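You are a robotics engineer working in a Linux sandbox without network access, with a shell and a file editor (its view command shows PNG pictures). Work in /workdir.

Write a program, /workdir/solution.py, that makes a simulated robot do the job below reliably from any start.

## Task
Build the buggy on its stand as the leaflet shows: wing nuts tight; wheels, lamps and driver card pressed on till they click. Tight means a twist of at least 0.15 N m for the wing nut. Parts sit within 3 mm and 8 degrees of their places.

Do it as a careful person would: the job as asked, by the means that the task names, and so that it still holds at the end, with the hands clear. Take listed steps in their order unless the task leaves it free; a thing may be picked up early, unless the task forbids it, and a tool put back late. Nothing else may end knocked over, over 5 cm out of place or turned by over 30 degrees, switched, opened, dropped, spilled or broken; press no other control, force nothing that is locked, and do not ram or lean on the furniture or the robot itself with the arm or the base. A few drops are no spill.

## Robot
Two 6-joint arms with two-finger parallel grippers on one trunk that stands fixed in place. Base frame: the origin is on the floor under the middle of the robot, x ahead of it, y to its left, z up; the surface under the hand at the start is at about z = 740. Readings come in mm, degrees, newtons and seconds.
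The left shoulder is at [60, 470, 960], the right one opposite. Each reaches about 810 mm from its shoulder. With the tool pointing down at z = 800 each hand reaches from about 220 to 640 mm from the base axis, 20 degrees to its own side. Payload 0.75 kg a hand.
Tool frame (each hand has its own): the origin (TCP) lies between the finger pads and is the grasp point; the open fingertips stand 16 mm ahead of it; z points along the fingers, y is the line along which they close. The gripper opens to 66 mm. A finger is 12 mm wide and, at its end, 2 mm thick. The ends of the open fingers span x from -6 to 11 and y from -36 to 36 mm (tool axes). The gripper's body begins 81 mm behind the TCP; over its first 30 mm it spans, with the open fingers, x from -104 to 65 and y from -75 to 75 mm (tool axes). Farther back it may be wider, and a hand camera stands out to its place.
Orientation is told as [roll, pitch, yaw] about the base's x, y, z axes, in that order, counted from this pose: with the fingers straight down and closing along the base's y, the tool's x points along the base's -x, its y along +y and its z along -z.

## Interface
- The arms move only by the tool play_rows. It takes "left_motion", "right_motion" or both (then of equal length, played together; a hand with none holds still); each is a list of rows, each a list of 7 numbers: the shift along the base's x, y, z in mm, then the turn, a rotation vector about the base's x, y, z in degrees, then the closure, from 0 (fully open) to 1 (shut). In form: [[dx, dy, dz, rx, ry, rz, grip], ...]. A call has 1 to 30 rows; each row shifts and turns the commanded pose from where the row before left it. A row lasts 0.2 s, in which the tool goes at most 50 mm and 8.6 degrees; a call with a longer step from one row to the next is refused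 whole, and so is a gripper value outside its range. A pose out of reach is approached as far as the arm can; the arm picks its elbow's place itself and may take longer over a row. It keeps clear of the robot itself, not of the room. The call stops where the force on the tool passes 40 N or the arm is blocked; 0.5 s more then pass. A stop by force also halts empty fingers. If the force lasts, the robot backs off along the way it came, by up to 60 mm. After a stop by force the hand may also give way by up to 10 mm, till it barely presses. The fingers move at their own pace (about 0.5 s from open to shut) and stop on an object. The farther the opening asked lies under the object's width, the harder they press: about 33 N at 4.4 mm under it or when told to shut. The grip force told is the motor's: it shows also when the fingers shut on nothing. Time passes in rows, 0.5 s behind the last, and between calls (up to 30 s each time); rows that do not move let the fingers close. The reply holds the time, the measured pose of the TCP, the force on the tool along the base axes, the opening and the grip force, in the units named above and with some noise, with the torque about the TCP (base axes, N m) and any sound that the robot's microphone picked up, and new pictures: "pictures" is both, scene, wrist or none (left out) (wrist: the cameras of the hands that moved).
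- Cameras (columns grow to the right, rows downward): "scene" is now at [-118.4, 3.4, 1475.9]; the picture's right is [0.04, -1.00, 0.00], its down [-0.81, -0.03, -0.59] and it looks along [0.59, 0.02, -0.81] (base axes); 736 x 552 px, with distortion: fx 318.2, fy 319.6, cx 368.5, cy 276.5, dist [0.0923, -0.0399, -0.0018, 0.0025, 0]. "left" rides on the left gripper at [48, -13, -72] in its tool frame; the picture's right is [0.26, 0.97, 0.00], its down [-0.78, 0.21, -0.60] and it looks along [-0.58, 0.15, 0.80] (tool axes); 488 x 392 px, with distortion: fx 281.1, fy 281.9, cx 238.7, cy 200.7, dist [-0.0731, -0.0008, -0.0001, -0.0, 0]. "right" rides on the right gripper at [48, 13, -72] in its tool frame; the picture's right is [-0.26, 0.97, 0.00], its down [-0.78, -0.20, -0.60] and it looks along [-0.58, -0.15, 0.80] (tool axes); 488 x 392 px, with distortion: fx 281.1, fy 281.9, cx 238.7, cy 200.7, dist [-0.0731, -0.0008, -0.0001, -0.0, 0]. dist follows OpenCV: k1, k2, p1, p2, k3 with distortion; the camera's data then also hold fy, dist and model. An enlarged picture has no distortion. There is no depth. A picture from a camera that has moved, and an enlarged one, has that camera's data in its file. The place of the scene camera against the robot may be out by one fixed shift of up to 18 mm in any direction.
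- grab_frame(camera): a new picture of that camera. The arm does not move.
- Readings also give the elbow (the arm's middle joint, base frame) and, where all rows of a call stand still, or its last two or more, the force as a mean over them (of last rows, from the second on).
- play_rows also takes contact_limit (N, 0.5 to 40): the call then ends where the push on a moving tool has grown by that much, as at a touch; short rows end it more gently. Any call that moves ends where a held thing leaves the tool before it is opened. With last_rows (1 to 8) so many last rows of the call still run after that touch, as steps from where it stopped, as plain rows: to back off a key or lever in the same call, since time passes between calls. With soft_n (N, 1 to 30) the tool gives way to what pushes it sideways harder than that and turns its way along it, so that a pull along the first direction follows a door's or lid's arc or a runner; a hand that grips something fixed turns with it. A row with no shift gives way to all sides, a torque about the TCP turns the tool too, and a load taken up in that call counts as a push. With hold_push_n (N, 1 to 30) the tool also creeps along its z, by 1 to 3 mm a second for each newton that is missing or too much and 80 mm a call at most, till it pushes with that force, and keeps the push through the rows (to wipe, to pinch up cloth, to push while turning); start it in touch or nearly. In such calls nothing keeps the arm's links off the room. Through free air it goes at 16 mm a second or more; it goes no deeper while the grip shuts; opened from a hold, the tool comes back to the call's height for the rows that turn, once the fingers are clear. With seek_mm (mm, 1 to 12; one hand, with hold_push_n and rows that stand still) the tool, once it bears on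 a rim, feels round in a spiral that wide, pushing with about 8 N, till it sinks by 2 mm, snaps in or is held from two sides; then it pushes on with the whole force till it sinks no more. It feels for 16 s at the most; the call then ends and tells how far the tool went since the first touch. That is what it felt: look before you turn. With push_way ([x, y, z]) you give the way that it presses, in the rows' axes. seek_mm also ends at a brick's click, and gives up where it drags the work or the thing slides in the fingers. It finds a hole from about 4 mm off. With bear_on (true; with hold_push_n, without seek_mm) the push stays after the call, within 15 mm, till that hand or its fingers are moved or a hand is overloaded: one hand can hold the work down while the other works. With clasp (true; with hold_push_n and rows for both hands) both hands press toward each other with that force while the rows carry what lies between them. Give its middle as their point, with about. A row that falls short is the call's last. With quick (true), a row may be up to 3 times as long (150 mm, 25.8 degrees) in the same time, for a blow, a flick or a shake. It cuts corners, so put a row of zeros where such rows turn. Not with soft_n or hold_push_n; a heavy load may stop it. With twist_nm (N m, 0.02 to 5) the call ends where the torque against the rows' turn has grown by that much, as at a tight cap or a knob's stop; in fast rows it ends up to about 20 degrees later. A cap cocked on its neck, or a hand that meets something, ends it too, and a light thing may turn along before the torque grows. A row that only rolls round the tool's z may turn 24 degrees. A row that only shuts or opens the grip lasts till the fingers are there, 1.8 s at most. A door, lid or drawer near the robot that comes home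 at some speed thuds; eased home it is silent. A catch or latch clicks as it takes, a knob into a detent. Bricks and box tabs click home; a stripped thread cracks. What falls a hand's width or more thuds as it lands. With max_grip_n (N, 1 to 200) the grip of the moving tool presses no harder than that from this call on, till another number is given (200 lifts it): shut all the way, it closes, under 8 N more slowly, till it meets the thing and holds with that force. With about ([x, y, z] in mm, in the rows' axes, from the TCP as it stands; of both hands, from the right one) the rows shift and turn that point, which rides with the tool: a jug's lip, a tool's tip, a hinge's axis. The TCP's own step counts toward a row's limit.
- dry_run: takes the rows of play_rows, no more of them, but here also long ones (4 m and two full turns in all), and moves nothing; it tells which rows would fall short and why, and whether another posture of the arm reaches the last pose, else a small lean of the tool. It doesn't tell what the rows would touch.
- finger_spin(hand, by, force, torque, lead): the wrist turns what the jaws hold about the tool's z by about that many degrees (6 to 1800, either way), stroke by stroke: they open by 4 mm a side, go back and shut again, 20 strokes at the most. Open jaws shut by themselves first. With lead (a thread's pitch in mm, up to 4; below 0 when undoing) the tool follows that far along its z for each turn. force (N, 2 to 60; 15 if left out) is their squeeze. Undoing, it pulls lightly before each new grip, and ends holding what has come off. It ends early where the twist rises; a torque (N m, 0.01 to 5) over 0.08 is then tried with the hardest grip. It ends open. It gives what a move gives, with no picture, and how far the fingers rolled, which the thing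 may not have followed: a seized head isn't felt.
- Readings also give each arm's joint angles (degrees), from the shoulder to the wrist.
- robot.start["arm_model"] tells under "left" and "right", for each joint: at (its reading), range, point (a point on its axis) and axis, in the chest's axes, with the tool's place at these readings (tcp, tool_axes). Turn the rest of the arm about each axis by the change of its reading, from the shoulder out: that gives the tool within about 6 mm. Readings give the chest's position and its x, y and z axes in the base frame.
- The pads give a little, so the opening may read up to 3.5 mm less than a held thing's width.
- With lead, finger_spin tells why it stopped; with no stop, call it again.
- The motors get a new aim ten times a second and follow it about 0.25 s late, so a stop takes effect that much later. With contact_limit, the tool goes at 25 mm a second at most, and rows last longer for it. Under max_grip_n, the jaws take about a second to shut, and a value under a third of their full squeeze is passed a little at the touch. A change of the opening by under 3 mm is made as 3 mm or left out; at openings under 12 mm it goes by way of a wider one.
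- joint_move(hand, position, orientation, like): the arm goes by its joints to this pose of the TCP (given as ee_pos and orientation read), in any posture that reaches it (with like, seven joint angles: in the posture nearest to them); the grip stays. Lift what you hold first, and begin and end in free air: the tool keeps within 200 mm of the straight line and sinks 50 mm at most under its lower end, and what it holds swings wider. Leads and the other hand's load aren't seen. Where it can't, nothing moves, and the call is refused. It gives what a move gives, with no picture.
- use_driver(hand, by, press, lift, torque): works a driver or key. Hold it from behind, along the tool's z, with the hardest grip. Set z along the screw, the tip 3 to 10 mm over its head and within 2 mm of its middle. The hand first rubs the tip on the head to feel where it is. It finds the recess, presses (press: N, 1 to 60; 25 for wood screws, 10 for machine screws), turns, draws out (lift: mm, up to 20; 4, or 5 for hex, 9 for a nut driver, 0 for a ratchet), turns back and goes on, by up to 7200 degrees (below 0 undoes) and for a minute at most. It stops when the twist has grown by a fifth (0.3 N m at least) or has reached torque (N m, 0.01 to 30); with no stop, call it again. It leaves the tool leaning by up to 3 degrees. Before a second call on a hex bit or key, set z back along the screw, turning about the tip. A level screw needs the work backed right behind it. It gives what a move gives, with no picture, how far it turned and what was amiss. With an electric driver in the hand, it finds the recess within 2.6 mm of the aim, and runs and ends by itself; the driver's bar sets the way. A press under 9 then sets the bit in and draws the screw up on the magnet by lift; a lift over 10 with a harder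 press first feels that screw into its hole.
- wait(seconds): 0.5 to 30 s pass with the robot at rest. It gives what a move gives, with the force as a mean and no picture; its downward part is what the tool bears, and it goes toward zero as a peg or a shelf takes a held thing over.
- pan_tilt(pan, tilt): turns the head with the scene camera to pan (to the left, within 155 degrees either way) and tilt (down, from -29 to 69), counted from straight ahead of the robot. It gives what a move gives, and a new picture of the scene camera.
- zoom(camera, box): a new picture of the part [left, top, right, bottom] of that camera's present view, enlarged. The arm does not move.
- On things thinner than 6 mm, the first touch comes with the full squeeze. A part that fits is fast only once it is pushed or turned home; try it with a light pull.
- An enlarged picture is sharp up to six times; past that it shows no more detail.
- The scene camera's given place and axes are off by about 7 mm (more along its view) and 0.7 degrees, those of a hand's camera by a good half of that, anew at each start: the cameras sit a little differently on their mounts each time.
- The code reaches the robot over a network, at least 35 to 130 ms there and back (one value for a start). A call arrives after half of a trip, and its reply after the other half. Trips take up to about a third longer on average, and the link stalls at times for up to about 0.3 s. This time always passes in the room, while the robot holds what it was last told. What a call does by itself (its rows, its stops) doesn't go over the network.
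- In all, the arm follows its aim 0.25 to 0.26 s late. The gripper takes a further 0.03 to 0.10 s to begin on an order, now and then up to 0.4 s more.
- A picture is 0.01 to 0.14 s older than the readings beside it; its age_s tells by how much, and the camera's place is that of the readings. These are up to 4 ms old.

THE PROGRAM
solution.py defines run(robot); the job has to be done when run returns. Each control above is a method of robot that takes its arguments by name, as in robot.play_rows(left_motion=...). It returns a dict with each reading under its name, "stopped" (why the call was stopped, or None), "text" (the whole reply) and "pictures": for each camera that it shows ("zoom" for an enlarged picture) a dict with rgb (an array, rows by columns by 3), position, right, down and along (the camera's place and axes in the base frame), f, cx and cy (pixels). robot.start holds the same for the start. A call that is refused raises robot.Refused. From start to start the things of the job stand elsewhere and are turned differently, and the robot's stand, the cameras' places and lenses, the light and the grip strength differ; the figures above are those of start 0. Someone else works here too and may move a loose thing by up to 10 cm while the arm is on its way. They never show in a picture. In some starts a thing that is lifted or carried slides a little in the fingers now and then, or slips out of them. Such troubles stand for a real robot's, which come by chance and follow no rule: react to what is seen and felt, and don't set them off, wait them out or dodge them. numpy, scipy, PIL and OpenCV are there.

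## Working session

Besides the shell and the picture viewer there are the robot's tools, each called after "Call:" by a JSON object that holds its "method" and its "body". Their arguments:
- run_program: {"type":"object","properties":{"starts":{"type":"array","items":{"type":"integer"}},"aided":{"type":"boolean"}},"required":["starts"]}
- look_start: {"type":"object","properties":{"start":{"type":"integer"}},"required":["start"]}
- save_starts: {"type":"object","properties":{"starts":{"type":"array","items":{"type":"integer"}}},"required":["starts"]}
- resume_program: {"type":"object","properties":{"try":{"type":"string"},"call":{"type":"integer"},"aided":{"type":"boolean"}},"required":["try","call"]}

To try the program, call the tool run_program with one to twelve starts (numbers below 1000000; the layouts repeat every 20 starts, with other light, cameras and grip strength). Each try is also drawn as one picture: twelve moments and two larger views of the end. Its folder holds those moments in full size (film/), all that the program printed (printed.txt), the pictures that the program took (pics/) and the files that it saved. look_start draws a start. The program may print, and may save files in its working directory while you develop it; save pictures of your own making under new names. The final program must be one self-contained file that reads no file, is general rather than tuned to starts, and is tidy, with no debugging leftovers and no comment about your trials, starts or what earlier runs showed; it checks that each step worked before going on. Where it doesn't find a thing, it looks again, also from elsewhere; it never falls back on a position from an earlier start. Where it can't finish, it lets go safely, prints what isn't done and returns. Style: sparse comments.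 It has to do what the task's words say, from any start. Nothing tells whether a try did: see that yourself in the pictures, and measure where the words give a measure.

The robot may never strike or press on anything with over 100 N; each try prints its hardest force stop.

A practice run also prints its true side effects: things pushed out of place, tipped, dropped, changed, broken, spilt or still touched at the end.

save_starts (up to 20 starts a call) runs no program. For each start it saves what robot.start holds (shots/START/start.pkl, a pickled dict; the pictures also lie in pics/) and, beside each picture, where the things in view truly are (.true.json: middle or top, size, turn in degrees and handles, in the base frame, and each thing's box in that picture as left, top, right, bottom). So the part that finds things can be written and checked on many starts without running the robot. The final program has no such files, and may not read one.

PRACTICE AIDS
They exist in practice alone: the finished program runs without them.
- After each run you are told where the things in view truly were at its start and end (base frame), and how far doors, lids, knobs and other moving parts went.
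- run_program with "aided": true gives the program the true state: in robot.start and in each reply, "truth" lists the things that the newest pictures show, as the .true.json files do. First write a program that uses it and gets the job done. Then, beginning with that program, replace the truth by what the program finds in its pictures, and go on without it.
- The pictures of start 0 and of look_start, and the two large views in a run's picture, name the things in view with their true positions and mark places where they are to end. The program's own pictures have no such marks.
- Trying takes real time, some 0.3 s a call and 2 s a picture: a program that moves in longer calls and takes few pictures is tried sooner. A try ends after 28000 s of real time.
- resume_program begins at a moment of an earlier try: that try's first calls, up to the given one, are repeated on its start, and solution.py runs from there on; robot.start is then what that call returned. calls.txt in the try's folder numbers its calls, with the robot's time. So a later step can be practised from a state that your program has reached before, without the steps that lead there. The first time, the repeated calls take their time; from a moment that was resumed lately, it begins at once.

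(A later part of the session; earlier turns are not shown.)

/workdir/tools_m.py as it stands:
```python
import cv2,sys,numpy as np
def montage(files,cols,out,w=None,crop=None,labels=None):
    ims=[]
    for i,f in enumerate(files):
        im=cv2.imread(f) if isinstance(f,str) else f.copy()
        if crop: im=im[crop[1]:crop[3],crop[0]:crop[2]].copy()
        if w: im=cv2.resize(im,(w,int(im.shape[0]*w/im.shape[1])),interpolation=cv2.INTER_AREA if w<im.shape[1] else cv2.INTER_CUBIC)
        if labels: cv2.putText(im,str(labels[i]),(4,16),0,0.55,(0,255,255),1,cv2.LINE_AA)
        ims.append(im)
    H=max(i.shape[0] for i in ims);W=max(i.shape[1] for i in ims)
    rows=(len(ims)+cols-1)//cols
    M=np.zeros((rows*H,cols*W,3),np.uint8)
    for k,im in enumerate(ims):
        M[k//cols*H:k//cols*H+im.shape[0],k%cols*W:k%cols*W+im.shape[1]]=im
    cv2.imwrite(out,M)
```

```bash
cd /workdir && cat src/10_math.py src/20_solids.py src/30_vision.py
```

```text
import math

import cv2
import numpy as np
from scipy.spatial.transform import Rotation

X, Y, Z = np.eye(3)
RAD = math.pi / 180
DOWN = np.diag([-1.0, 1.0, -1.0])


def vec(*a):
    return np.array(a, float)


def norm(v):
    return float(np.linalg.norm(v))


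def unit(v):
    return v / max(norm(v), 1e-12)


def rot(v):
    return cv2.Rodrigues(np.asarray(v, float) * RAD)[0]


def rotvec(R):
    return Rotation.from_matrix(R).as_rotvec(degrees=True)


def angle(a, b):
    return math.degrees(math.acos(min(1.0, max(-1.0, float(unit(a) @ unit(b))))))


def pose(p=(0, 0, 0), R=None):
    T = np.eye(4)
    T[:3, 3] = p
    if R is not None:
        T[:3, :3] = R
    return T


def inv(T):
    return pose(-T[:3, :3].T @ T[:3, 3], T[:3, :3].T)


def apply(T, P):
    return np.asarray(P, float) @ T[:3, :3].T + T[:3, 3]


def shifted(T, d):
    return pose(T[:3, 3] + d, T[:3, :3])


def motion(d, about):
    """Rigid motion by shift d[:3] and turn d[3:] about a point."""
    R = rot(d[3:])
    return pose(about + d[:3] - R @ about, R)


def between(A, B, about=None):
    """The shift and turn that take pose A to pose B."""
    about = A[:3, 3] if about is None else about
    M = B @ inv(A)
    return np.r_[apply(M, about) - about, rotvec(M[:3, :3])]


def spread(shift, turn, R=np.eye(3)):
    """Square root of a pose covariance, from deviations along the axes of R."""
    L = np.zeros((6, 6))
    L[:3, :3] = R * (np.ones(3) * shift)
    L[3:, 3:] = R * (np.ones(3) * turn)
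    return L
# ---------------------------------------------------------------- solids

class Solid:
    """A convex solid lofted through rings of points."""

    def __init__(self, rings, colour, curved=False, trust=1.0):
        V = np.array(rings, float)
        K, N = V.shape[:2]
        self.points, self.colour, self.trust = V.reshape(-1, 3), vec(*colour), trust
        self.centre = (self.points.min(0) + self.points.max(0)) / 2
        self.radius = np.linalg.norm(self.points - self.centre, axis=1).max()
        W = np.roll(V, -1, 1)
        n = np.cross(W[1:] - V[:-1], V[1:] - W[:-1]).reshape(-1, 3)
        on = np.r_[V[:-1].reshape(-1, 3), V[0, :1], V[-1, :1]]
        n = np.r_[n, [np.cross(V[k], W[k]).sum(0) for k in (0, -1)]]
        n /= np.linalg.norm(n, axis=1)[:, None]
        n *= np.sign(((on - self.points.mean(0)) * n).sum(1))[:, None]
        self.n, self.d = n, (n * on).sum(1)
        side = np.arange((K - 1) * N).reshape(K - 1, N)
        caps = np.full((1, N), (K - 1) * N)
        self.a = np.r_[V.reshape(-1, 3), V[:-1].reshape(-1, 3)]
        self.b = np.r_[W.reshape(-1, 3), V[1:].reshape(-1, 3)]
        self.n1 = n[np.r_[np.r_[caps, side].ravel(), side.ravel()]]
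        self.n2 = n[np.r_[np.r_[side, caps + 1].ravel(), np.roll(side, 1, 1).ravel()]]
        self.smooth = np.full(len(self.a), curved)
        self.smooth[:N] = self.smooth[(K - 1) * N:K * N] = False


AXES = {'x': [2, 0, 1], 'y': [0, 2, 1], 'z': [0, 1, 2]}


def prism(outline, lo, hi, colour, axis='z', **kw):
    return Solid([np.c_[outline, np.full(len(outline), h)][:, AXES[axis]] for h in (lo, hi)], colour, **kw)


def box(x0, x1, y0, y1, z0, z1, colour, **kw):
    return prism([(x0, y0), (x1, y0), (x1, y1), (x0, y1)], z0, z1, colour, **kw)


def lathe(at, profile, colour, axis='z', sides=20, **kw):
    t = np.arange(sides) * 2 * math.pi / sides
    grow = 2 / (1 + math.cos(math.pi / sides))
    rings = [np.c_[at[0] + grow * r * np.cos(t), at[1] + grow * r * np.sin(t), np.full(sides, h)] for r, h in profile]
    return Solid([ring[:, AXES[axis]] for ring in rings], colour, curved=True, **kw)


def rod(at, r, lo, hi, colour, axis='z', **kw):
    return lathe(at, [(r, lo), (r, hi)], colour, axis, **kw)


class Shape:
    """Convex solids, and lines drawn on level ground, in one frame."""

    def __init__(self, solids, lines=()):
        self.solids = solids
        self.centres = np.array([s.centre for s in solids])
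        self.radii = np.array([s.radius for s in solids])
        self.points = np.concatenate([s.points for s in solids])
        self.centre = (self.points.min(0) + self.points.max(0)) / 2
        self.radius = np.linalg.norm(self.points - self.centre, axis=1).max()
        cols = [np.concatenate([getattr(s, k) for s in solids]) for k in ('a', 'b', 'n1', 'n2', 'smooth')]
        cols.append(np.concatenate([np.full(len(s.a), s.trust) for s in solids]))
        cols.append(np.zeros(len(cols[0]), bool))
        if len(lines):
            L, m = np.array(lines, float), len(lines)
            up = np.tile(Z, (m, 1))
            more = [L[:, 0], L[:, 1], up, up, np.zeros(m, bool), np.ones(m), np.ones(m, bool)]
            cols = [np.concatenate(c) for c in zip(cols, more)]
        a, b = cols[:2]
        cuts = np.ceil(np.linalg.norm(b - a, axis=1) / 16 + 1e-9).astype(int) * (cols[5] > 0)
        i = np.repeat(np.arange(len(a)), cuts)
        k = np.arange(len(i)) - np.repeat(np.cumsum(cuts) - cuts, cuts)
        step = (b - a)[i] / cuts[i, None]
        self.source, self.span = i, np.c_[k, k + 1] / cuts[i, None]
        self.a, self.b = a[i] + step * k[:, None], a[i] + step * (k[:, None] + 1)
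        self.n1, self.n2, self.smooth, self.trust, self.line = [c[i] for c in cols[2:]]


def cast(things, origin, rays):
    """Distance, shaded colour and index of the first thing that each unit ray meets."""
    dist = np.full(len(rays), np.inf)
    colour = np.full((len(rays), 3), 128.0)
    who = np.full(len(rays), -1)
    for k, (shape, T) in enumerate(things):
        R = T[:3, :3]
        o, D = (origin - T[:3, 3]) @ R, rays @ R
        c = shape.centre - o
        near = np.nonzero(c @ c - np.maximum(D @ c, 0) ** 2 < shape.radius ** 2)[0]
        if not len(near):
            continue
        C = shape.centres - o
        close = (C * C).sum(1) - np.maximum(D[near] @ C.T, 0) ** 2 < shape.radii ** 2
        for j in np.nonzero(close.any(0))[0]:
            s, i = shape.solids[j], near[close[:, j]]
            slope = D[i] @ s.n.T
            slope[slope == 0] = 1e-12
            t = (s.d - s.n @ o) / slope
            entry = np.where(slope < 0, t, -np.inf)
            face = entry.argmax(1)
            t_in = entry[np.arange(len(i)), face]
            hit = (t_in < np.where(slope > 0, t, np.inf).min(1)) & (t_in > 0) & (t_in < dist[i])
            i = i[hit]
            dist[i], who[i] = t_in[hit], k
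            colour[i] = s.colour * (0.66 + 0.34 * np.maximum(s.n[face[hit]] @ R[2], 0))[:, None]
    return dist, colour, who
# ---------------------------------------------------------------- vision

# Brightness counts for less than hue, so that shadows make weak edges.
TONE = np.array([[0.29, 0.29, 0.29], [0.71, 0.0, -0.71], [-0.41, 0.82, -0.41]])
BLACK = 14.0


def camera_pose(pic):
    u, _, vt = np.linalg.svd(np.array([pic['right'], pic['down'], pic['along']], float).T)
    return pose(pic['position'], u @ vt)


class View:
    """A picture without distortion, and the pose T of its camera."""

    def __init__(self, pic, T=None):
        rgb = np.ascontiguousarray(pic['rgb'])
        self.h, self.w = rgb.shape[:2]
        self.f, self.c = float(pic['f']), vec(pic['cx'], pic['cy'])
        self.valid = np.ones((self.h, self.w), np.uint8)
        if pic.get('dist') is not None:
            K = np.array([[self.f, 0, self.c[0]], [0, pic.get('fy', self.f), self.c[1]], [0, 0, 1]])
            new = np.array([[self.f, 0, self.c[0]], [0, self.f, self.c[1]], [0, 0, 1]])
            maps = cv2.initUndistortRectifyMap(K, vec(*pic['dist']), None, new, (self.w, self.h), cv2.CV_32FC1)
            rgb = cv2.remap(rgb, *maps, cv2.INTER_CUBIC, borderMode=cv2.BORDER_REPLICATE)
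            self.valid = cv2.remap(self.valid, *maps, cv2.INTER_NEAREST)
        self.rgb = rgb
        self.smooth = cv2.GaussianBlur(rgb.astype(np.float32), (0, 0), 0.8)
        self.T = camera_pose(pic) if T is None else T

    def project(self, P):
        Q = (np.asarray(P, float) - self.T[:3, 3]) @ self.T[:3, :3]
        return Q[..., :2] * self.f / np.maximum(Q[..., 2:], 1e-3) + self.c, Q[..., 2]

    def rays(self, uv):
        D = np.c_[(np.atleast_2d(uv) - self.c) / self.f, np.ones(len(np.atleast_2d(uv)))]
        return D / np.linalg.norm(D, axis=1)[:, None] @ self.T[:3, :3].T

    def on_level(self, uv, z):
        D = self.rays(uv)
        return self.T[:3, 3] + D * ((z - self.T[2, 3]) / D[:, 2])[:, None]

    def inside(self, uv, margin=0):
        return ((uv >= margin) & (uv <= vec(self.w, self.h) - 1 - margin)).all(-1)

    def sample(self, uv):
        uv = np.asarray(uv, np.float32)
        return cv2.remap(self.smooth, uv[..., 0], uv[..., 1], cv2.INTER_LINEAR, borderMode=cv2.BORDER_REPLICATE)


class Edges:
    """Visible edge points of the movers in a view, and how well each fits at every sideways offset."""

    def __init__(self, view, movers, others, reach, count):
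        self.view, self.n = view, 0
        eye = view.T[:3, 3]
        rows = []
        for k, (s, T) in enumerate(movers):
            to = apply(inv(T), eye) - s.a
            f1, f2 = (to * s.n1).sum(1) > 0, (to * s.n2).sum(1) > 0
            i = np.nonzero(np.where(s.smooth, f1 != f2, f1 | f2))[0]
            rows.append(np.c_[apply(T, s.a[i]), apply(T, s.b[i]), s.trust[i], s.line[i], np.full(len(i), k), i])
        E = np.concatenate(rows)
        (ua, za), (ub, zb) = view.project(E[:, :3]), view.project(E[:, 3:6])
        keep = (za > 15) & (zb > 15) & (view.inside(ua) | view.inside(ub) | view.inside((ua + ub) / 2))
        E, along = E[keep], (ub - ua)[keep]
        length = np.linalg.norm(along, axis=1)
        share = length * np.where(E[:, 7], 0.5, 1.0)
        if share.sum() < 30:
            return
        ends = np.cumsum(share)
        gap = max(2.5, ends[-1] / (2 * count))
        at = np.arange(gap / 2, ends[-1], gap)
        i = np.searchsorted(ends, at)
        part = 1 - (ends[i] - at) / share[i]
        E, tangent = E[i], along[i] / length[i, None]
        P = E[:, :3] + (E[:, 3:6] - E[:, :3]) * part[:, None]
        uv, depth = view.project(P)
        normal = tangent[:, ::-1] * (1, -1)
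        line = E[:, 7] > 0
        off = np.where(line, 3.0, 1.3)[:, None] * normal
        dist, colour, who = cast(movers + others, eye, view.rays(np.r_[uv, uv - off, uv + off]))
        n = len(P)
        tone = np.log(colour + BLACK) @ TONE.T
        expect = tone[2 * n:] - tone[n:2 * n]
        strength = np.linalg.norm(expect, axis=1)
        own = (who[n:2 * n] == E[:, 8]) | (who[2 * n:] == E[:, 8])
        keep = view.inside(uv, 3) & own & (dist[:n] > np.linalg.norm(P - eye, axis=1) - 0.4)
        keep &= np.where(line, (strength < 0.05) & (depth < 2.2 * view.f), strength > 0.1)
        keep[keep] = view.valid[uv[keep, 1].astype(int), uv[keep, 0].astype(int)] > 0
        self.n = int(keep.sum())
        if not self.n:
            return
        self.P, self.uv, self.normal, self.line = P[keep], uv[keep], normal[keep], line[keep]
        self.owner, self.edge, self.part = E[keep, 8].astype(int), E[keep, 9].astype(int), part[keep]
        self.reach = reach
        self.weight = E[keep, 6] * np.where(self.line, 0.8, np.minimum(1, strength[keep] / 0.55) ** 2)
        self.rate(tangent[keep], expect[keep], strength[keep], depth[keep])

    def rate(self, tangent, expect, strength, depth):
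        steps = np.arange(-self.reach - 4, self.reach + 5)
        grid = self.uv[:, None] + steps[:, None] * self.normal[:, None]
        rgb = sum(self.view.sample(grid + t * tangent[:, None]) for t in (-1.5, 0, 1.5)) / 3 + BLACK
        way = expect / np.maximum(strength, 1e-6)[:, None]
        log = np.log(rgb)
        jump = (log[:, 6:-2] - log[:, 2:-6]) @ TONE.T
        good = np.einsum('nsc,nc->ns', jump, way)
        size = np.linalg.norm(jump, axis=2) + 1e-6
        score = np.minimum(1, np.maximum(good, 0) / np.clip(0.45 * strength, 0.1, 0.5)[:, None]) * (good / size) ** 2
        mix = (way @ TONE)[:, None] / (rgb[:, 6:-2] + rgb[:, 2:-6])
        d = rgb[:, 2:] - rgb[:, :-2]
        left, mid, right = [(d[:, 2 + j:d.shape[1] - 4 + j] * mix).sum(2) for j in range(3)]
        if self.line.any():
            grey = log[self.line] @ vec(0.45, 0.4, 0.15)
            m = grey.shape[1]
            wide = (self.view.f / depth[self.line] > 3)[:, None]
            rise = np.where(wide, grey[:, 4:-4] - np.maximum(grey[:, :-8], grey[:, 8:]),
                            grey[:, 4:-4] - np.maximum(grey[:, 2:-6], grey[:, 6:-2]))
            score[self.line] = np.clip((rise - 0.008) / 0.04, 0, 1)
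            left[self.line], mid[self.line], right[self.line] = [grey[:, 3 + j:m - 5 + j] for j in range(3)]
        peak = (mid >= left) & (mid > right) & self.view.inside(grid[:, 4:-4], 1)
        self.score = np.where(peak, score, 0).astype(np.float32)
        self.offset = steps[4:-4] + np.clip(0.5 * (right - left) / np.maximum(2 * mid - left - right, 1e-9), -0.5, 0.5)

    def slopes(self):
        """Sideways picture motion of each point, in pixels for a shift along the world's axes."""
        v = self.view
        Q = (self.P - v.T[:3, 3]) @ v.T[:3, :3]
        return np.c_[self.normal, -(self.normal * Q[:, :2]).sum(1) / Q[:, 2]] * (v.f / Q[:, 2:]) @ v.T[:3, :3].T

    def jacobian(self, about):
        g = self.slopes()
        return np.c_[g, np.cross(self.P - about, g) * RAD]


def search(score, weight, J, start, rng):
    """The best of many guesses z (in prior deviations) for edges that move by J (z - start)."""
    reach = score.shape[1] // 2
    rows = np.arange(len(J))[:, None] * (2 * reach + 3)
    scale = np.sqrt((J ** 2).sum(1) @ weight / weight.sum())
    best, size = np.zeros((1, 6)), np.eye(6)
    _, sv, vt = np.linalg.svd(J * np.sqrt(weight / weight.sum())[:, None], full_matrices=False)
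    for blur, guesses in ((max(scale / 4, 1.5), 1500), (max(scale / 8, 1.2), 900), (max(scale / 16, 1.0), 900), (1.0, 600)):
        k = np.exp(-0.5 * (np.arange(-reach, reach + 1)[:, None] - np.arange(-reach, reach + 1)) ** 2 / blur ** 2)
        soft = np.minimum(score @ k.astype(np.float32), 1)
        soft = np.pad((soft - soft.mean(1, keepdims=True)) * weight[:, None].astype(np.float32), ((0, 0), (1, 1))).ravel()
        for _ in range(2):
            z = np.r_[best, best[rng.integers(len(best), size=guesses)] + rng.normal(size=(guesses, 6)) @ size]
            at = np.clip(np.rint(J @ (z - start).T), -reach - 1, reach + 1).astype(int) + reach + 1
            value = soft[rows + at].sum(0) / weight.sum() - 0.004 * (z ** 2).sum(1)
            best = z[np.argsort(-value)[:12]]
            size = np.minimum(0.7, 0.8 * blur / np.maximum(sv, 1e-9))[:, None] * vt
    return best[0]


class Fit:
    def __init__(self, M, quality=0.0, points=0, cov=None):
        self.M, self.quality, self.points, self.cov = M, quality, points, cov


def track(views, movers, others, about, prior, count=500, wide=True):
    """The motion M of the movers that best lays their edges on the views; prior is a covariance root."""
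    rng = np.random.default_rng(0)
    z, fit = np.zeros(6), Fit(np.eye(4), cov=prior @ prior.T)
    for stage in range(0 if wide else 1, 3):
        d = prior @ z
        M = motion(d, about)
        moved = [(s, M @ T) for s, T in movers]
        reach = 6
        if stage == 0:
            eye = views[0].T[:3, 3]
            far = max(40.0, min(norm(apply(T, s.centre) - eye) for s, T in movers))
            arm = min(max(norm(apply(T, s.centre) - about) + s.radius for s, T in movers), far)
            sway = np.abs(prior[:3]).max() + np.abs(prior[3:]).max() * RAD * arm
            reach = int(np.clip(3 * sway * max(v.f for v in views) / far, 8, 90))
        found = [e for e in (Edges(v, moved, others, reach, count) for v in views) if e.n]
        if sum(e.n for e in found) < 12:
            return fit
        J = np.concatenate([e.jacobian(about + d[:3]) for e in found]) @ prior
        score, offset, weight = [np.concatenate([getattr(e, k) for e in found]) for k in ('score', 'offset', 'weight')]
        start = z.copy()
        if stage == 0:
            z = search(score, weight, J, start, rng)
        rows = np.arange(len(J))
        for width in ((3.0, 2.0, 1.5), (2.5, 1.5, 1.0, 1.0), (1.2, 0.9, 0.8))[stage]:
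            miss = offset - (J @ (z - start))[:, None]
            pull = score * np.exp(-0.5 * (miss / width) ** 2)
            pick = pull.argmax(1)
            w = pull[rows, pick] * weight
            # Errors of neighbouring points are alike, so many points count as few.
            w = w * min(1.0, 60 / max(w.sum(), 1e-6)) / 0.6 ** 2
            H = J.T @ (J * w[:, None]) + np.eye(6)
            z = z + np.linalg.solve(H, J.T @ (w * miss[rows, pick]) - z)
        met = (score * np.exp(-0.5 * (miss / 1.5) ** 2)).max(1)
        fit = Fit(motion(prior @ z, about), float(met @ weight / weight.sum()), float(weight.sum()),
                  prior @ np.linalg.inv(H) @ prior.T)
    return fit
```

```bash
cd /workdir && cat kin.py dev0.py dev1.py lib.py pmodel.py
```

```text
import numpy as np, math
from scipy.spatial.transform import Rotation as Rot
R0=np.diag([-1.,1,-1])
def Rrpy(o): return Rot.from_euler('xyz',o,degrees=True).as_matrix()@R0
def rv(v): return Rot.from_rotvec(v,degrees=True).as_matrix()
def tov(R): return Rot.from_matrix(R).as_rotvec(degrees=True)
USED=[0,1,3,4,5,6]
def fk_model(m,q):
    R=np.eye(3);t=np.zeros(3);ax=[];pt=[]
    for j,i in enumerate(USED):
        a=np.array(m['axis'][i]);a=a/np.linalg.norm(a);p=np.array(m['point'][i])
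        ax.append(R@a);pt.append(R@p+t)
        Ri=rv(a*(q[j]-m['at'][i])); t=R@(p-Ri@p)+t; R=R@Ri
    return R@np.array(m['tcp'])+t,R@np.array(m['tool_axes']).T,np.array(ax),np.array(pt)
SIDE={'left':1,'right':-1}
LIM=np.array([[-175,175],[-104,70],[2,178],[-175,175],[-105,126],[-175,175.]])
LU=math.hypot(59.55,300);AU=math.degrees(math.atan2(59.55,300));LF=300.;LT=199.75
def Rz(a):
    c,s=math.cos(math.radians(a)),math.sin(math.radians(a));return np.array([[c,-s,0],[s,c,0],[0,0,1.]])
def Ry(a):
    c,s=math.cos(math.radians(a)),math.sin(math.radians(a));return np.array([[c,0,s],[0,1,0],[-s,0,c]])
def Rx(a):
    c,s=math.cos(math.radians(a)),math.sin(math.radians(a));return np.array([[1,0,0],[0,c,-s],[0,s,c]])
def fk(h,q):
    s=SIDE[h];S=np.array([60,470.*s,960]);A=Rz(-s*q[0]);B=A@Ry(q[1]);E=S+B@[59.55,0,300]
    C=B@Ry(q[2]);W=E+C[:,2]*LF;R=C@Rz(-s*q[3])@Ry(q[4])@Rz(-s*q[5])
    return W+R[:,2]*LT,R
def ik(h,p,R,margin=0):
    s=SIDE[h];W=np.array(p)-R[:,2]*LT-[60,470*s,960]
    az=math.degrees(math.atan2(W[1],W[0]));r=math.hypot(W[0],W[1]);d=math.hypot(r,W[2])
    if d>=LU+LF: return None
    a=math.degrees(math.acos((LU*LU+d*d-LF*LF)/(2*LU*d)));b=math.degrees(math.acos((LF*LF+d*d-LU*LU)/(2*LF*d)))
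    th=math.degrees(math.atan2(r,W[2]));q2=th-a-AU;q3=th+b-q2
    M=(Rz(az)@Ry(th+b)).T@R
    q5=math.degrees(math.acos(np.clip(M[2,2],-1,1)));q4=math.degrees(math.atan2(M[1,2],M[0,2]));q6=math.degrees(math.atan2(M[2,1],-M[2,0]))
    q=np.array([-s*az,q2,q3,-s*q4,q5,-s*q6])
    return q if np.all(q>=LIM[:,0]+margin) and np.all(q<=LIM[:,1]-margin) else None
import numpy as np, pickle, os, math
from scipy.spatial.transform import Rotation as Rot
R0=np.diag([-1.,1,-1])
def Rrpy(o): return Rot.from_euler('xyz',o,degrees=True).as_matrix()@R0
def rv(v): return Rot.from_rotvec(v,degrees=True).as_matrix()
def tov(R): return Rot.from_matrix(R).as_rotvec(degrees=True)
def ori(yaw=0,pitch=0,roll=0): return Rrpy([roll,pitch,yaw])
class Bot:
    def __init__(s,robot):
        s.r=robot; s.last=robot.start; s.log=[]; s.g={'left':0,'right':0}; s.n=0
        s.cmd={h:s.pose(h) for h in ('left','right')}
    def pose(s,h): return np.array(s.last[h+'_ee_pos'],float),Rrpy(s.last[h+'_orientation'])
    def call(s,name,tag=None,**k):
        r=getattr(s.r,name)(**k); s.n+=1
        if 'left_ee_pos' in r: s.last=r
        rec={a:b for a,b in s.last.items() if a not in('pictures','truth')}
        rec.update(n=s.n,name=name,tag=tag,pics=r.get('pictures'),text=r.get('text'),cmd={h:s.cmd[h] for h in s.cmd},truth=r.get('truth'))
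        s.log.append(rec)
        return r
    def go(s,h,p,R,speed=40,pictures='none',tag=None,still=1,**k):
        p0,Rc=s.cmd[h]; d=np.array(p,float)-p0; w=tov(R@Rc.T)
        n=max(1,math.ceil(max(np.linalg.norm(d)/speed,np.linalg.norm(w)/8)))
        rows=[[*(d/n),*(w/n),s.g[h]]]*n+[[0]*6+[s.g[h]]]*still
        s.cmd[h]=(np.array(p,float),R)
        while rows:
            r=s.call('play_rows',tag=tag,pictures=pictures if len(rows)<=30 else 'none',**{h+'_motion':rows[:30]},**k); rows=rows[30:]
            if r['stopped']: print('STOP',r['stopped']); break
        return r
    def err(s,h):
        p,R=s.pose(h); return np.round(p-s.cmd[h][0],1),np.round(tov(R@s.cmd[h][1].T),1)
    def zoom(s,cam,u,v,w,tag=None):
        W,H=(736,552) if cam=='scene' else (488,392)
        h=w*H/W; u=min(max(u,w/2),W-w/2); v=min(max(v,h/2),H-h/2)
        return s.call('zoom',tag=tag,camera=cam,box=[int(u-w/2),int(v-h/2),int(u+w/2),int(v+h/2)])
    def save(s,name='log.pkl'):
        pickle.dump(dict(start={k:v for k,v in s.r.start.items() if k!='pictures'},log=s.log),open(name,'wb'))
def px(p,P):
    d=np.array(P)-p['position']; z=d@p['along']
    return p['cx']+p['f']*(d@p['right'])/z, p['cy']+p['f']*(d@p['down'])/z
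from dev0 import *
from kin import *
CAM={'left':(np.array([48,-13,-72.]),np.array([[.2588,.9659,0],[-.776,.208,-.596],[-.576,.154,.803]]).T),
     'right':(np.array([48,13,-72.]),np.array([[-.2588,.9659,0],[-.776,-.208,-.596],[-.576,-.154,.803]]).T)}
def lookpose(h,target,dist,yaw,pitch,up=18):
    R=Rz(yaw)@Ry(pitch)@R0; c,Rc=CAM[h]
    d=R@Rc@np.array([0,-math.sin(math.radians(up)),math.cos(math.radians(up))])
    return np.array(target)-d*dist-R@c,R
class Bot1(Bot):
    def jgo(s,h,p,R,pictures='none',tag=None,still=1,**k):
        q1=ik(h,p,R,1)
        if q1 is None: print('no ik',h,np.round(p)); return None
        p0,Rc=s.cmd[h]; q0=ik(h,p0,Rc)
        n=1
        while True:
            P=[fk(h,q0+(q1-q0)*i/n) for i in range(n+1)]
            rows=[[*(P[i+1][0]-P[i][0]),*tov(P[i+1][1]@P[i][1].T),s.g[h]] for i in range(n)]
            a=np.array(rows)
            if np.linalg.norm(a[:,:3],axis=1).max()<40 and np.linalg.norm(a[:,3:6],axis=1).max()<8.3: break
            n+=1
        rows+=[[0]*6+[s.g[h]]]*still
        s.cmd[h]=(np.array(p,float),R)
        while rows:
            r=s.call('play_rows',tag=tag,pictures=pictures if len(rows)<=30 else 'none',**{h+'_motion':rows[:30]},**k); rows=rows[30:]
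            if r['stopped'] or 'reach' in r['text']: print('STOP',r['stopped'],[l for l in r['text'].split('\n') if 'reach' in l]); break
        return r
import glob,os
for _f in sorted(glob.glob('/workdir/src/*.py')):
    exec(compile(open(_f).read(),_f,'exec'))
import pickle
from tools_m import montage
np.set_printoptions(precision=2,suppress=True,linewidth=170)
def overlay(v,movers,others=(),scale=1,count=1500):
    im=cv2.resize(v.rgb[...,::-1],None,fx=scale,fy=scale,interpolation=cv2.INTER_CUBIC)
    e=Edges(v,list(movers),list(others),4,count)
    if e.n:
        met=(e.score*np.exp(-.5*(e.offset/1.5)**2)).max(1)
        for p,m in zip(e.uv,met):
            cv2.circle(im,tuple(int(round(((x+.5)*scale-.5)*16)) for x in p),12,(0,255,0) if m>.4 else (0,0,255),-1,cv2.LINE_AA,4)
    return im
def render(v,things):
    uv=np.stack(np.meshgrid(np.arange(v.w),np.arange(v.h)),-1).reshape(-1,2).astype(float)
    return cast(things,v.T[:3,3],v.rays(uv))[1].reshape(v.h,v.w,3).astype(np.uint8)[...,::-1].copy()
def ortho(v,x0,x1,y0,y1,z,s):
    xs=np.arange(x1,x0,-1/s);ys=np.arange(y1,y0,-1/s)
    P=np.stack(np.broadcast_arrays(xs[:,None],ys[None,:],z),-1).astype(float)
    uv=v.project(P)[0].astype(np.float32)
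    return cv2.remap(v.rgb[...,::-1],uv[...,0],uv[...,1],cv2.INTER_CUBIC)
def lastrun(s=None):
    return sorted(glob.glob('/workdir/runs/*_start%s'%('*' if s is None else s)))[-1]
def loadpic(f):
    import json
    d=json.load(open(f[:-4]+'.json')); d['rgb']=cv2.imread(f)[...,::-1].copy(); return d
from lib import *
BLUE,TAN,DARK,TYRE,RED=(65,100,150),(190,170,120),(58,58,64),(48,46,46),(130,36,42)
YELLOW,STEEL,WHITE,TEAL,GREY=(212,162,26),(135,140,148),(215,212,205),(55,135,135),(96,96,104)
GREEN,AMBER,TABLE,HOLE,GOLD,PINK=(55,130,75),(228,120,24),(150,150,152),(18,20,24),(225,185,70),(150,115,130)
P0=dict(mx=170,my=420,gx=0,gy=0,mt=1.5,
 cx=16,c0=-105,c1=105,cw=46,ct=26,cth=4,
 pi=5,po=75,pyi=21,pyo=45.5,pw=2,ph=6,
 bx=57,bhx=7,bhy=18,bh=21,sr=2.5,sh=42,dy=13,dr=2,dh=27,
 fx=-92,fy=30,fr=2.2,fh=20,
 sx=-12,shx=4.5,shy=17.5,sh2=7,six=1.6,siy=15,
 tx=22,thx=11.5,thy=15.5,tw=2,th=9,
 kx=92,kr=7.5,ki=4.6,kh=15,
 e0=-112,ehy=20,eh=26,shx2=20,sy1=53,
 hx=36,hy=-353,hl=17,hw=5.5,hg=1.7,hh=7,
 qx=110,qy=-340,qr=9,qh=14,
 r0=-35,r1=61,ry=340,rd=24,rw=3,rh=8,
 wd=15,wl=12,ww=2,wh=5)
P0.update({'X%d'%x:0 for x in range(-160,161,20)}); P0.update({'Y%d'%y:0 for y in range(-400,401,20)})
def frame(x,y,hx,hy,w,z0,z1,col,wy=None):
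    wy=w if wy is None else wy
    return [box(x-hx,x+hx,y-hy,y-hy+wy,z0,z1,col),box(x-hx,x+hx,y+hy-wy,y+hy,z0,z1,col),
            box(x-hx,x-hx+w,y-hy+wy,y+hy-wy,z0,z1,col),box(x+hx-w,x+hx,y-hy+wy,y+hy-wy,z0,z1,col)]
class A:
    def __init__(s,d): s.__dict__.update(d)
def board(d):
    p=A(d)
    S=[box(-p.mx+p.gx,p.mx+p.gx,-p.my+p.gy,p.my+p.gy,-.3,0,BLUE),box(-p.mx+p.gx,p.mx+p.gx,-p.my+p.gy,p.my+p.gy,-9,-.3,TAN,trust=.1),box(-215,500,-700,680,-40,-9,TABLE,trust=0)]
    S+=[box(p.cx+p.e0,p.cx+p.c0-.4,-p.ehy,p.ehy,0,p.eh,TAN),box(p.cx+p.c1+.4,p.cx-p.e0,-p.ehy,p.ehy,0,p.eh,TAN),box(p.cx-p.shx2,p.cx+p.shx2,p.cw+.4,p.sy1,0,p.eh,TAN),box(p.cx-p.shx2,p.cx+p.shx2,-p.sy1,-p.cw-.4,0,p.eh,TAN)]
    S+=[box(p.hx+a,p.hx+b,p.hy-p.hl,p.hy+p.hl,0,p.hh,TAN) for a,b in((-p.hw,-p.hg),(p.hg,p.hw))]
    S+=[rod((p.qx,p.qy),p.qr,0,p.qh,TAN)]
    S+=[box(p.r0,p.r1,p.ry+s*p.rd-p.rw,p.ry+s*p.rd+p.rw,0,p.rh,TAN) for s in(-1,1)]
    S+=[box(x+s*p.wd-p.ww,x+s*p.wd+p.ww,y-p.wl,y+p.wl,0,p.wh,TAN) for s in(-1,1) for x in(-107,-17) for y in(-134,134)]
    L=[[(x+d['X%d'%x],-400,0),(x+d['X%d'%x],400,0)] for x in range(-160,161,20)]+[[(-160,y+d['Y%d'%y],0),(160,y+d['Y%d'%y],0)] for y in range(-400,401,20)]
    sh=Shape(S,L); sh.rawlines=np.array(L,float); return sh
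def chassis(d):
    p=A(d);t=p.ct
    S=[box(p.c0,p.c1,-p.cw,p.cw,t-p.cth,t,TAN)]
    for a in(-1,1):
        for b in(-1,1): S+=frame(a*(p.pi+p.po)/2,b*(p.pyi+p.pyo)/2,(p.po-p.pi)/2,(p.pyo-p.pyi)/2,p.pw,t,t+p.ph,DARK)
        S+=[box(a*p.bx-p.bhx,a*p.bx+p.bhx,-p.bhy,p.bhy,t,t+p.bh,DARK),rod((a*p.bx,0),p.sr,t+p.bh,t+p.sh,STEEL,sides=12,trust=.5)]
        S+=[rod((a*p.bx,b*p.dy),p.dr,t+p.bh,t+p.dh,STEEL,sides=12,trust=.3) for b in(-1,1)]
        S+=[rod((p.fx,a*p.fy),p.fr,t,t+p.fh,(110,110,110),sides=12,trust=.5)]
    S+=frame(p.sx,0,p.shx,p.shy,p.shx-p.six,t,t+p.sh2,(250,248,240),p.shy-p.siy)+frame(p.tx,0,p.thx,p.thy,p.tw,t,t+p.th,DARK)
    S+=[rod((p.kx,0),p.kr,t,t+p.kh,DARK),rod((p.kx,0),p.ki,t+p.kh,t+p.kh+.02,HOLE)]
    return Shape(S)

def raw(sh):
    a=np.concatenate([s.a for s in sh.solids]);b=np.concatenate([s.b for s in sh.solids])
    if hasattr(sh,'rawlines'): a=np.r_[a,sh.rawlines[:,0]];b=np.r_[b,sh.rawlines[:,1]]
    return a,b
def bundle(P,free,objs,groups,widths,sig=2.,count=900,others=lambda g:[],verbose=True):
    """objs: list of [builder,T,prior6x6 or None]; groups: list of dict(views,prior,objs(optional idx))"""
    P00=dict(P); nz=len(free)
    for width in widths:
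        builders={o[0] for o in objs}; base={b:b(P) for b in builders}; D={}
        for b in builders:
            a0,b0=raw(base[b]); D[b]=[]
            for k in free:
                Q=Watch(P); 
                if k not in USEDK.setdefault(b,None) if USEDK.get(b) else False: D[b].append(None); continue
                Q[k]=P[k]+.01; a1,b1=raw(b(Q)); da,db=(a1-a0)*100,(b1-b0)*100
                D[b].append((da,db) if np.abs(da).max()+np.abs(db).max()>0 else None)
            USEDK[b]={k for k,x in zip(free,D[b]) if x is not None}|{k for k in P if k not in free}
        N=nz+6*len(objs)+6*len(groups); H=np.eye(N); g=np.zeros(N); qs=[]
        sg=np.array([sig[k] if isinstance(sig,dict) else sig for k in free])
        g[:nz]=-np.array([P[k]-P00[k] for k in free])/sg
        for gi,G in enumerate(groups):
            idx=G.get('objs',range(len(objs))); mv=[(base[objs[i][0]],objs[i][1]) for i in idx]; q=[]
            for v in G['views']:
                e=Edges(v,mv,others(G),int(max(5,width*3)),count)
                if not e.n: continue
                pull=e.score*np.exp(-.5*(e.offset/width)**2); pk=pull.argmax(1); r=np.arange(e.n); w=pull[r,pk]*e.weight; res=e.offset[r,pk]
                q.append((e.score*np.exp(-.5*(e.offset/1.5)**2)).max(1)@e.weight/e.weight.sum())
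                J=np.zeros((e.n,N)); sl=e.slopes()
                J[:,nz+6*len(objs)+6*gi:][:,:6]=-e.jacobian(v.T[:3,3])@G['prior']
                for m,i in enumerate(idx):
                    b,T,pr=objs[i]; sel=np.nonzero(e.owner==m)[0]; sh=base[b]
                    if not len(sel): continue
                    if pr is not None: J[sel,nz+6*i:nz+6*i+6]=e.jacobian(T[:3,3])[sel]@pr
                    src=sh.source[e.edge[sel]]; sp=sh.span[e.edge[sel]]; t=(sp[:,0]+(sp[:,1]-sp[:,0])*e.part[sel])[:,None]
                    for k,dd in enumerate(D[b]):
                        if dd is not None: J[sel,k]=((dd[0][src]*(1-t)+dd[1][src]*t)@T[:3,:3].T*sl[sel]).sum(1)*sg[k]
                w=w*.3/width; H+=J.T@(J*w[:,None]); g+=J.T@(w*res)
            qs.append(np.mean(q) if q else 0); G['q']=qs[-1]
        z=np.linalg.solve(H,g); sd=np.sqrt(np.diag(np.linalg.inv(H)))
        for k,dz,s_ in zip(free,z,sg): P[k]+=dz*s_
        for i,o in enumerate(objs):
            if o[2] is not None: o[1]=motion(o[2]@z[nz+6*i:][:6],o[1][:3,3])@o[1]
        for gi,G in enumerate(groups):
            M=motion(G['prior']@z[nz+6*len(objs)+6*gi:][:6],G['views'][0].T[:3,3])
            for v in G['views']: v.T=M@v.T
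        if verbose: print(width,'q',round(np.mean(qs),3),end='; ')
    print()
    return {k:(round(P[k],2),round(s_*x,2)) for k,s_,x in zip(free,sg,sd)}
USEDK={}
class Watch(dict): pass
def handgroups(run,TB):
    d=pickle.load(open(run+'/log.pkl','rb')); G=[]
    for i,r in enumerate(d['log']):
        if not r['pics']: continue
        for c,p in r['pics'].items():
            if c in('left','right'): G.append(dict(hand=c,tag=r['tag'],i=i,rec=r,views=[View(p,inv(TB)@camera_pose(p))],T0=inv(TB)@camera_pose(p),prior=spread(3,1)))
            elif c=='zoom' and G and norm(p['position']-apply(TB,G[-1]['T0'][:3,3]))<3: G[-1]['views'].append(View(p,inv(TB)@camera_pose(p)))
    return G
```

```bash
cd /workdir && cat t5.py solution.py tools_m.py; ls tmp pics; cat runs/007_start2/calls.txt | head -20; cat shots/0/pics/*scene.true.json 2>/dev/null | head -60; ls shots/0 shots/0/pics
```

```text
from pmodel import *
import sys
P,TC,cams=pickle.load(open('tmp/fit1.pkl','rb'))
G=handgroups('runs/007_start2',pose((470,150,749)))
for g,Ts in zip(G,cams):
    for v,T in zip(g['views'],Ts): v.T=T
    g['prior']=spread(.1,.03)
BO=[(board(P),np.eye(4)),(chassis(P),TC)]
def roundbox(x0,x1,y0,y1,z0,z1,r,col,**k):
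    def ring(i,z):
        c=r*.6
        a0,a1,b0,b1=x0+i,x1-i,y0+i,y1-i; c2=c-i*.586 if i else c
        return [(a0+c2,b0,z),(a1-c2,b0,z),(a1,b0+c2,z),(a1,b1-c2,z),(a1-c2,b1,z),(a0+c2,b1,z),(a0,b1-c2,z),(a0,b0+c2,z)]
    s=Solid([ring(r*.6,z0),ring(0,z0+r*.6),ring(0,z1-r*.6),ring(r*.6,z1)],col,curved=True,**k); s.smooth[:]=True
    return s
def flats(r,w,n=5):
    t=np.linspace(-1,1,n)*math.asin(w/r)
    return [(r*math.sin(a),r*math.cos(a)) for a in t]+[(-r*math.sin(a),-r*math.cos(a)) for a in t]
def motor(d):
    p=A(d)
    return Shape([roundbox(p.a,p.b,-p.w,p.w,-p.h,p.h,p.r,YELLOW),prism(flats(p.cr,p.cw),p.b,p.c,(140,160,180),'x',curved=True,trust=.5),
      prism(flats(p.cr,p.cw),p.c,p.d,(185,188,188),'x',curved=True,trust=.5),box(p.s0,p.s1,-p.sw,p.sw,-p.sh,p.sh,WHITE,trust=.5),rod((0,0),p.er,p.d,p.e,(185,188,188),'x',trust=.5,sides=12),
      rod((0,0),p.br,p.w,p.bl,(180,135,20),'y',sides=16),lathe((0,0),[(p.sr,p.bl),(p.sr,p.sl-p.ch),(p.sr-p.ch*.6,p.sl)],(195,190,190),'y',sides=12)])
def wheel(d):
    p=A(d)
    return Shape([rod((0,0),p.r,-p.w,p.w,TYRE,'y',sides=40),rod((0,0),p.dr,p.w,p.dl,RED,'y',sides=32),rod((0,0),p.hr,-p.hl,-p.w,RED,'y',sides=16)])
def bar(d):
    p=A(d)
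    return Shape([box(-p.w,p.w,-p.l,p.l,-p.h,p.h,TEAL)]+[rod((0,y),r,-p.h-.02,p.h+.02,HOLE,sides=16) for y,r in((0,p.r0),(p.y,p.r1),(-p.y,p.r1))])
def bumper(d):
    p=A(d)
    return Shape([box(-p.w,p.w,-p.l,p.l,-p.h,p.h,GREY)]+[rod((0,y),p.r1,-p.h-.02,p.h+.02,HOLE,sides=16) for y in(p.y,-p.y)])
def nut(d):
    p=A(d); W=[(p.x0,p.z0),(p.x1,p.z1),(p.x2,p.z2),(p.x3,p.z3),(p.x4,p.z4)]
    return Shape([rod((0,0),p.r,0,p.h,(125,125,130),sides=16)]+[prism([(s*x,z) for x,z in W],-p.t,p.t,(125,125,130),'y') for s in(-1,1)])
def battery(d):
    p=A(d)
    return Shape([roundbox(-p.w,p.w,-p.l,p.l,0,p.h,1.,(36,40,52)),box(-p.w-.03,p.w+.03,-p.bl,p.bl,p.b0,p.b1,(40,130,85))]+[rod((0,y),p.r,p.h,p.h2,(100,100,105),sides=12,trust=.3) for y in(p.y,-p.y)])
def card(d):
    p=A(d)
    return Shape([box(-p.t,p.t,-p.w,p.w,0,p.h,GREEN),box(-p.hx,p.hx,-p.hw,p.hw,p.h0,p.h1,(66,66,72))]+[box(-p.t-.03,p.t+.03,(k-2.5)*p.gs-p.gw,(k-2.5)*p.gs+p.gw,p.g0,p.g1,GOLD,trust=.5) for k in range(6)])
def mast(d):
    p=A(d)
    return Shape([rod((0,0),p.r,0,p.h,(165,145,105),sides=16),rod((0,0),p.r+.05,p.f0,p.f1,PINK,sides=16,trust=.4),box(p.r,p.fl,-.4,.4,p.f0,p.f1,PINK)])
def lamp(d):
    p=A(d)
    return Shape([rod((0,0),p.r,0,p.h,(205,205,203),sides=20),lathe((0,0),[(p.r1,p.h),(p.r2,p.h+3),(p.r3,p.h+6),(p.r4,p.h+8),(p.r5,p.t)],AMBER,sides=16)])
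def W(x,y,z): return vec(x-465,y-150,z-749)
flat=spread((3,3,1),(.3,.3,3))
CASES=dict(
 motor=(motor,dict(a=-11.5,b=25.5,w=9.4,h=11.2,r=1.5,cr=10,cw=7.6,c=45,d=49.5,e=51.5,er=4.5,s0=43,s1=46,sw=8.6,sh=11,br=4.3,bl=13,sr=2.7,sl=22.6,ch=1),pose(W(385,375.5,760)),spread((3,3,.05),(.1,.1,3))),
 wheel=(wheel,dict(r=26,w=7.5,dr=22,dl=9,hr=6,hl=9),pose(W(363,284,775)),spread(3,(1,.001,3))),
 bar=(bar,dict(w=8,l=42,h=3,r0=3,r1=2.7,y=13.5),pose(W(457,490,760)),spread((3,3,.05),(.1,.1,3))),
 bumper=(bumper,dict(w=9,l=46,h=6,r1=3,y=30),pose(W(532,563,755),rot(Z*79)),spread((3,3,.05),(.1,.1,3))),
 nut=(nut,dict(r=5.5,h=7,t=1.2,x0=4.5,z0=1,x1=12,z1=5,x2=14,z2=13,x3=11.5,z3=16,x4=4.5,z4=7),pose(W(349,529,754.5),rot(Z*32)@rot(X*-90))@pose((0,0,-8)),spread((3,3,.1),(6,6,8))),
 battery=(battery,dict(w=8.8,l=13.2,h=45,bl=12,b0=33,b1=44,r=3.4,y=6.4,h2=48),pose(W(372,-243,749),rot(Z*74)),spread((3,3,.01),(.1,.1,3))),
 card=(card,dict(t=.8,w=15,h=42,hx=5.8,hw=10,h0=23,h1=41,gs=4.6,gw=1.4,g0=1,g1=9),pose(W(475,-141,753),rot(Z*-16)@rot(Y*90)),spread((4,4,3),(6,6,6))),
 mast=(mast,dict(r=4,h=105,f0=80,f1=101,fl=30),pose(W(580,-190,749),rot(Z*-90)),spread((2,2,.01),(1,1,6))),
 lamp=(lamp,dict(r=7,h=8.5,r1=6.9,r2=6.7,r3=5.2,r4=3,r5=1,t=18),pose(W(314,92,756),rot(Z*-35)@rot(Y*90))@pose((0,0,-9)),spread((3,3,.05),(2,2,10))))
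if __name__=='__main__':
  ims=[];out={}
  for n in sys.argv[1:]:
    b,Q,T,pr=CASES[n]; gs=[g for g in G if g['tag']==n]; best=None
    alts=[T]+([T@pose((0,0,9))@pose(R=rot(X*180))@pose((0,0,-9))] if n in('nut','lamp') else [])
    if n=='lamp': alts=[pose(W(314,92,756),rot(Z*a)@rot(Y*90))@pose((0,0,-9)) for a in range(0,360,30)]
    for T1 in alts:
        f=track([v for g in gs for v in g['views'][1:]],[(b(Q),T1)],BO,apply(T1,b(Q).centre),pr)
        if best is None or f.quality>best[0]: best=(f.quality,f.M@T1)
    objs=[[b,best[1],pr]]
    r=bundle(Q,list(Q),objs,gs,[6,5,4,3,2,1.5,1.2,1],1.5,count=400,others=lambda g:BO,verbose=False)
    T=objs[0][1]; out[n]=(Q,T); print(n,round(best[0],2),[round(g['q'],2) for g in gs],T[:3,3],Rotation.from_matrix(T[:3,:3]).as_euler('xyz',degrees=True),' '.join(f'{k}={v[0]}' for k,v in r.items()))
    for g in gs[1:3] if len(gs)>2 else gs:
        v=g['views'][-1]; c=v.project(apply(T,b(Q).centre))[0]; im=overlay(v,[(b(Q),T)],BO,count=300); x=int(np.clip(c[0]-170,0,148)); y=int(np.clip(c[1]-150,0,92)); ims.append(im[y:y+300,x:x+340])
  montage(ims,5,'tmp/a.png')
import sys,os; sys.path.insert(0,'/workdir')
from dev1 import *
def run(robot):
    b=Bot1(robot)
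    def views(h,name,t,dist,lst,zs,lo=835):
        for yaw,pitch in lst:
            dd=dist
            while True:
                p,R=lookpose(h,t,dd,yaw,pitch)
                if p[2]>=lo: break
                dd+=5
            if ik(h,p,R,1) is None: print('skip',name,yaw,pitch); continue
            if np.linalg.norm(tov(R@b.cmd[h][1].T))>30 or np.linalg.norm(p-b.cmd[h][0])>100:
                b.jgo(h,b.cmd[h][0]+[0,0,60],b.cmd[h][1],still=0); b.jgo(h,p+[0,0,60],R,still=0)
            r=b.jgo(h,p,R,pictures='wrist',tag=name)
            pic=r['pictures'][h]
            for T,w in zs or [(t,200)]:
                b.zoom(h,*px(pic,T),w,tag=name)
    try:
        b.jgo('right',[300,-300,1000],ori())
        views('left','chassis',[485,150,780],170,[(0,0),(-90,0),(-45,15),(60,10),(-150,0)],[([425,150,780],200),([485,150,780],200),([545,150,780],200)],lo=850)
        views('left','motor',[405,382,760],130,[(0,15),(-90,0),(90,0),(150,-10)],None,lo=820)
        views('left','wheel',[363,284,775],150,[(0,15),(-90,-15),(90,-15),(60,10)],None,lo=835)
        views('left','bar',[457,490,760],130,[(0,15),(-90,0),(90,0)],[([457,490,760],260)],lo=800)
        views('left','nut',[349,529,755],110,[(0,15),(-90,0),(90,0),(120,-15)],[([349,529,755],130)],lo=790)
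        views('left','bumper',[532,563,755],130,[(0,15),(45,0),(90,0)],[([532,563,755],260)],lo=800)
        b.jgo('left',b.cmd['left'][0]+[0,0,100],b.cmd['left'][1]); b.jgo('left',[300,400,1000],ori())
        views('right','battery',[372,-243,773],150,[(0,15),(-90,-10),(90,-10),(140,0)],None,lo=835)
        views('right','card',[495,-145,755],130,[(0,15),(-90,0),(90,0)],[([495,-145,755],220)],lo=830)
        views('right','holder',[490,-203,755],130,[(0,15),(90,0)],[([490,-203,755],220)],lo=830)
        views('right','mast',[580,-203,790],190,[(0,0),(60,-10),(90,-10)],[([580,-203,770],200),([580,-203,835],200)],lo=880)
        views('right','lamp',[314,92,756],110,[(0,15),(45,0),(90,-10),(90,-25)],[([314,92,756],130)],lo=800)
    finally: b.save()
import cv2,sys,numpy as np
def montage(files,cols,out,w=None,crop=None,labels=None):
    ims=[]
    for i,f in enumerate(files):
        im=cv2.imread(f) if isinstance(f,str) else f.copy()
        if crop: im=im[crop[1]:crop[3],crop[0]:crop[2]].copy()
        if w: im=cv2.resize(im,(w,int(im.shape[0]*w/im.shape[1])),interpolation=cv2.INTER_AREA if w<im.shape[1] else cv2.INTER_CUBIC)
        if labels: cv2.putText(im,str(labels[i]),(4,16),0,0.55,(0,255,255),1,cv2.LINE_AA)
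        ims.append(im)
    H=max(i.shape[0] for i in ims);W=max(i.shape[1] for i in ims)
    rows=(len(ims)+cols-1)//cols
    M=np.zeros((rows*H,cols*W,3),np.uint8)
    for k,im in enumerate(ims):
        M[k//cols*H:k//cols*H+im.shape[0],k%cols*W:k%cols*W+im.shape[1]]=im
    cv2.imwrite(out,M)
pics:

tmp:
a.png
b.png
c.png
cams.pkl
d.png
fit1.pkl
ov0.png
ov1.png
1 2.2 s play_rows
2 3.1 s play_rows
3 4.9 s play_rows
4 6.1 s play_rows
5 6.1 s zoom
6 6.2 s zoom
7 6.3 s zoom
8 7.2 s play_rows
9 10.0 s play_rows
10 11.2 s play_rows
11 11.3 s zoom
12 11.3 s zoom
13 11.4 s zoom
14 12.4 s play_rows
15 16.8 s play_rows
16 18.0 s play_rows
17 18.1 s zoom
18 18.1 s zoom
19 18.2 s zoom
20 19.2 s play_rows
{"time_s": 0.0, "things": [{"name": "yellow drive motor", "centre": [405.0, 282.0, 760.0], "size": [63.0, 22.0, 32.0], "yaw": 0.0, "tilt": 90, "foot_top_z": [749.0, 771.0], "box": [273, 259, 288, 281]}, {"name": "yellow drive motor", "centre": [534.0, 282.0, 760.0], "size": [63.0, 22.0, 32.0], "yaw": -180.0, "tilt": 90, "foot_top_z": [749.0, 771.0], "box": [286, 225, 297, 244]}, {"name": "yellow drive motor", "centre": [406.0, -182.0, 760.0], "size": [63.0, 22.0, 32.0], "yaw": 0.0, "tilt": 90, "foot_top_z": [749.0, 771.0], "box": [442, 264, 456, 286]}, {"name": "yellow drive motor", "centre": [535.0, -182.0, 760.0], "size": [63.0, 22.0, 32.0], "yaw": -180.0, "tilt": 90, "foot_top_z": [749.0, 771.0], "box": [437, 229, 449, 250]}, {"name": "teal clamp bar", "centre": [457.0, 390.0, 760.0], "size": [84.0, 16.0, 6.0], "yaw": -90.0, "tilt": 0, "foot_top_z": [757.0, 763.0], "box": [231, 250, 262, 257]}, {"name": "teal clamp bar", "centre": [509.0, 390.0, 760.0], "size": [84.0, 16.0, 6.0], "yaw": -90.0, "tilt": 0, "foot_top_z": [757.0, 763.0], "box": [236, 236, 266, 243]}, {"name": "grey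 bumper", "centre": [562.0, 460.0, 755.0], "size": [92.0, 18.0, 12.0], "yaw": -123.0, "tilt": 0, "foot_top_z": [749.0, 761.0], "box": [220, 218, 246, 236]}, {"name": "block battery", "centre": [489.0, -230.0, 773.0], "size": [26.0, 18.0, 48.0], "yaw": 120.0, "tilt": 0, "foot_top_z": [749.0, 797.0], "box": [457, 241, 472, 258]}, {"name": "flag mast", "centre": [580.0, -303.0, 801.0], "size": [34.0, 8.0, 105.0], "yaw": -90.0, "tilt": 0, "foot_top_z": [749.0, 854.0], "box": [478, 204, 500, 230]}, {"name": "red wheel", "centre": [363.0, 184.0, 775.0], "size": [52.0, 52.0, 18.0], "yaw": 0.0, "tilt": 90, "foot_top_z": [747.0, 802.0], "box": [307, 269, 317, 289]}, {"name": "red wheel", "centre": [453.0, 184.0, 775.0], "size": [52.0, 52.0, 18.0], "yaw": -180.0, "tilt": 90, "foot_top_z": [747.0, 802.0], "box": [312, 244, 322, 263]}, {"name": "red wheel", "centre": [364.0, -84.0, 775.0], "size": [52.0, 52.0, 18.0], "yaw": 0.0, "tilt": 90, "foot_top_z": [747.0, 802.0], "box": [409, 273, 418, 293]}, {"name": "red wheel", "centre": [454.0, -84.0, 775.0], "size": [52.0, 52.0, 18.0], "yaw": -180.0, "tilt": 90, "foot_top_z": [747.0, 802.0], "box": [409, 247, 417, 266]}, {"name": "wing nut", "centre": [355.0, 415.0, 755.0], "size": [28.0, 11.0, 16.0], "yaw": 162.0, "tilt": 90, "foot_top_z": [749.0, 760.0], "box": [221, 279, 231, 288]}, {"name": "amber lamp", "centre": [254.0, -290.0, 747.0], "size": [14.0, 14.0, 18.0], "yaw": 82.0, "tilt": 88, "foot_top_z": [737.0, 757.0], "box": [496, 325, 502, 335]}, {"name": "wing nut", "centre": [409.0, 351.0, 755.0], "size": [28.0, 11.0, 16.0], "yaw": -34.0, "tilt": 90, "foot_top_z": [749.0, 760.0], "box": [252, 265, 262, 273]}]}shots/0:
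pics
start.pkl

shots/0/pics:
000_left.json
000_left.png
000_left.true.json
000_right.json
000_right.png
000_right.true.json
000_scene.json
000_scene.png
000_scene.true.json
```

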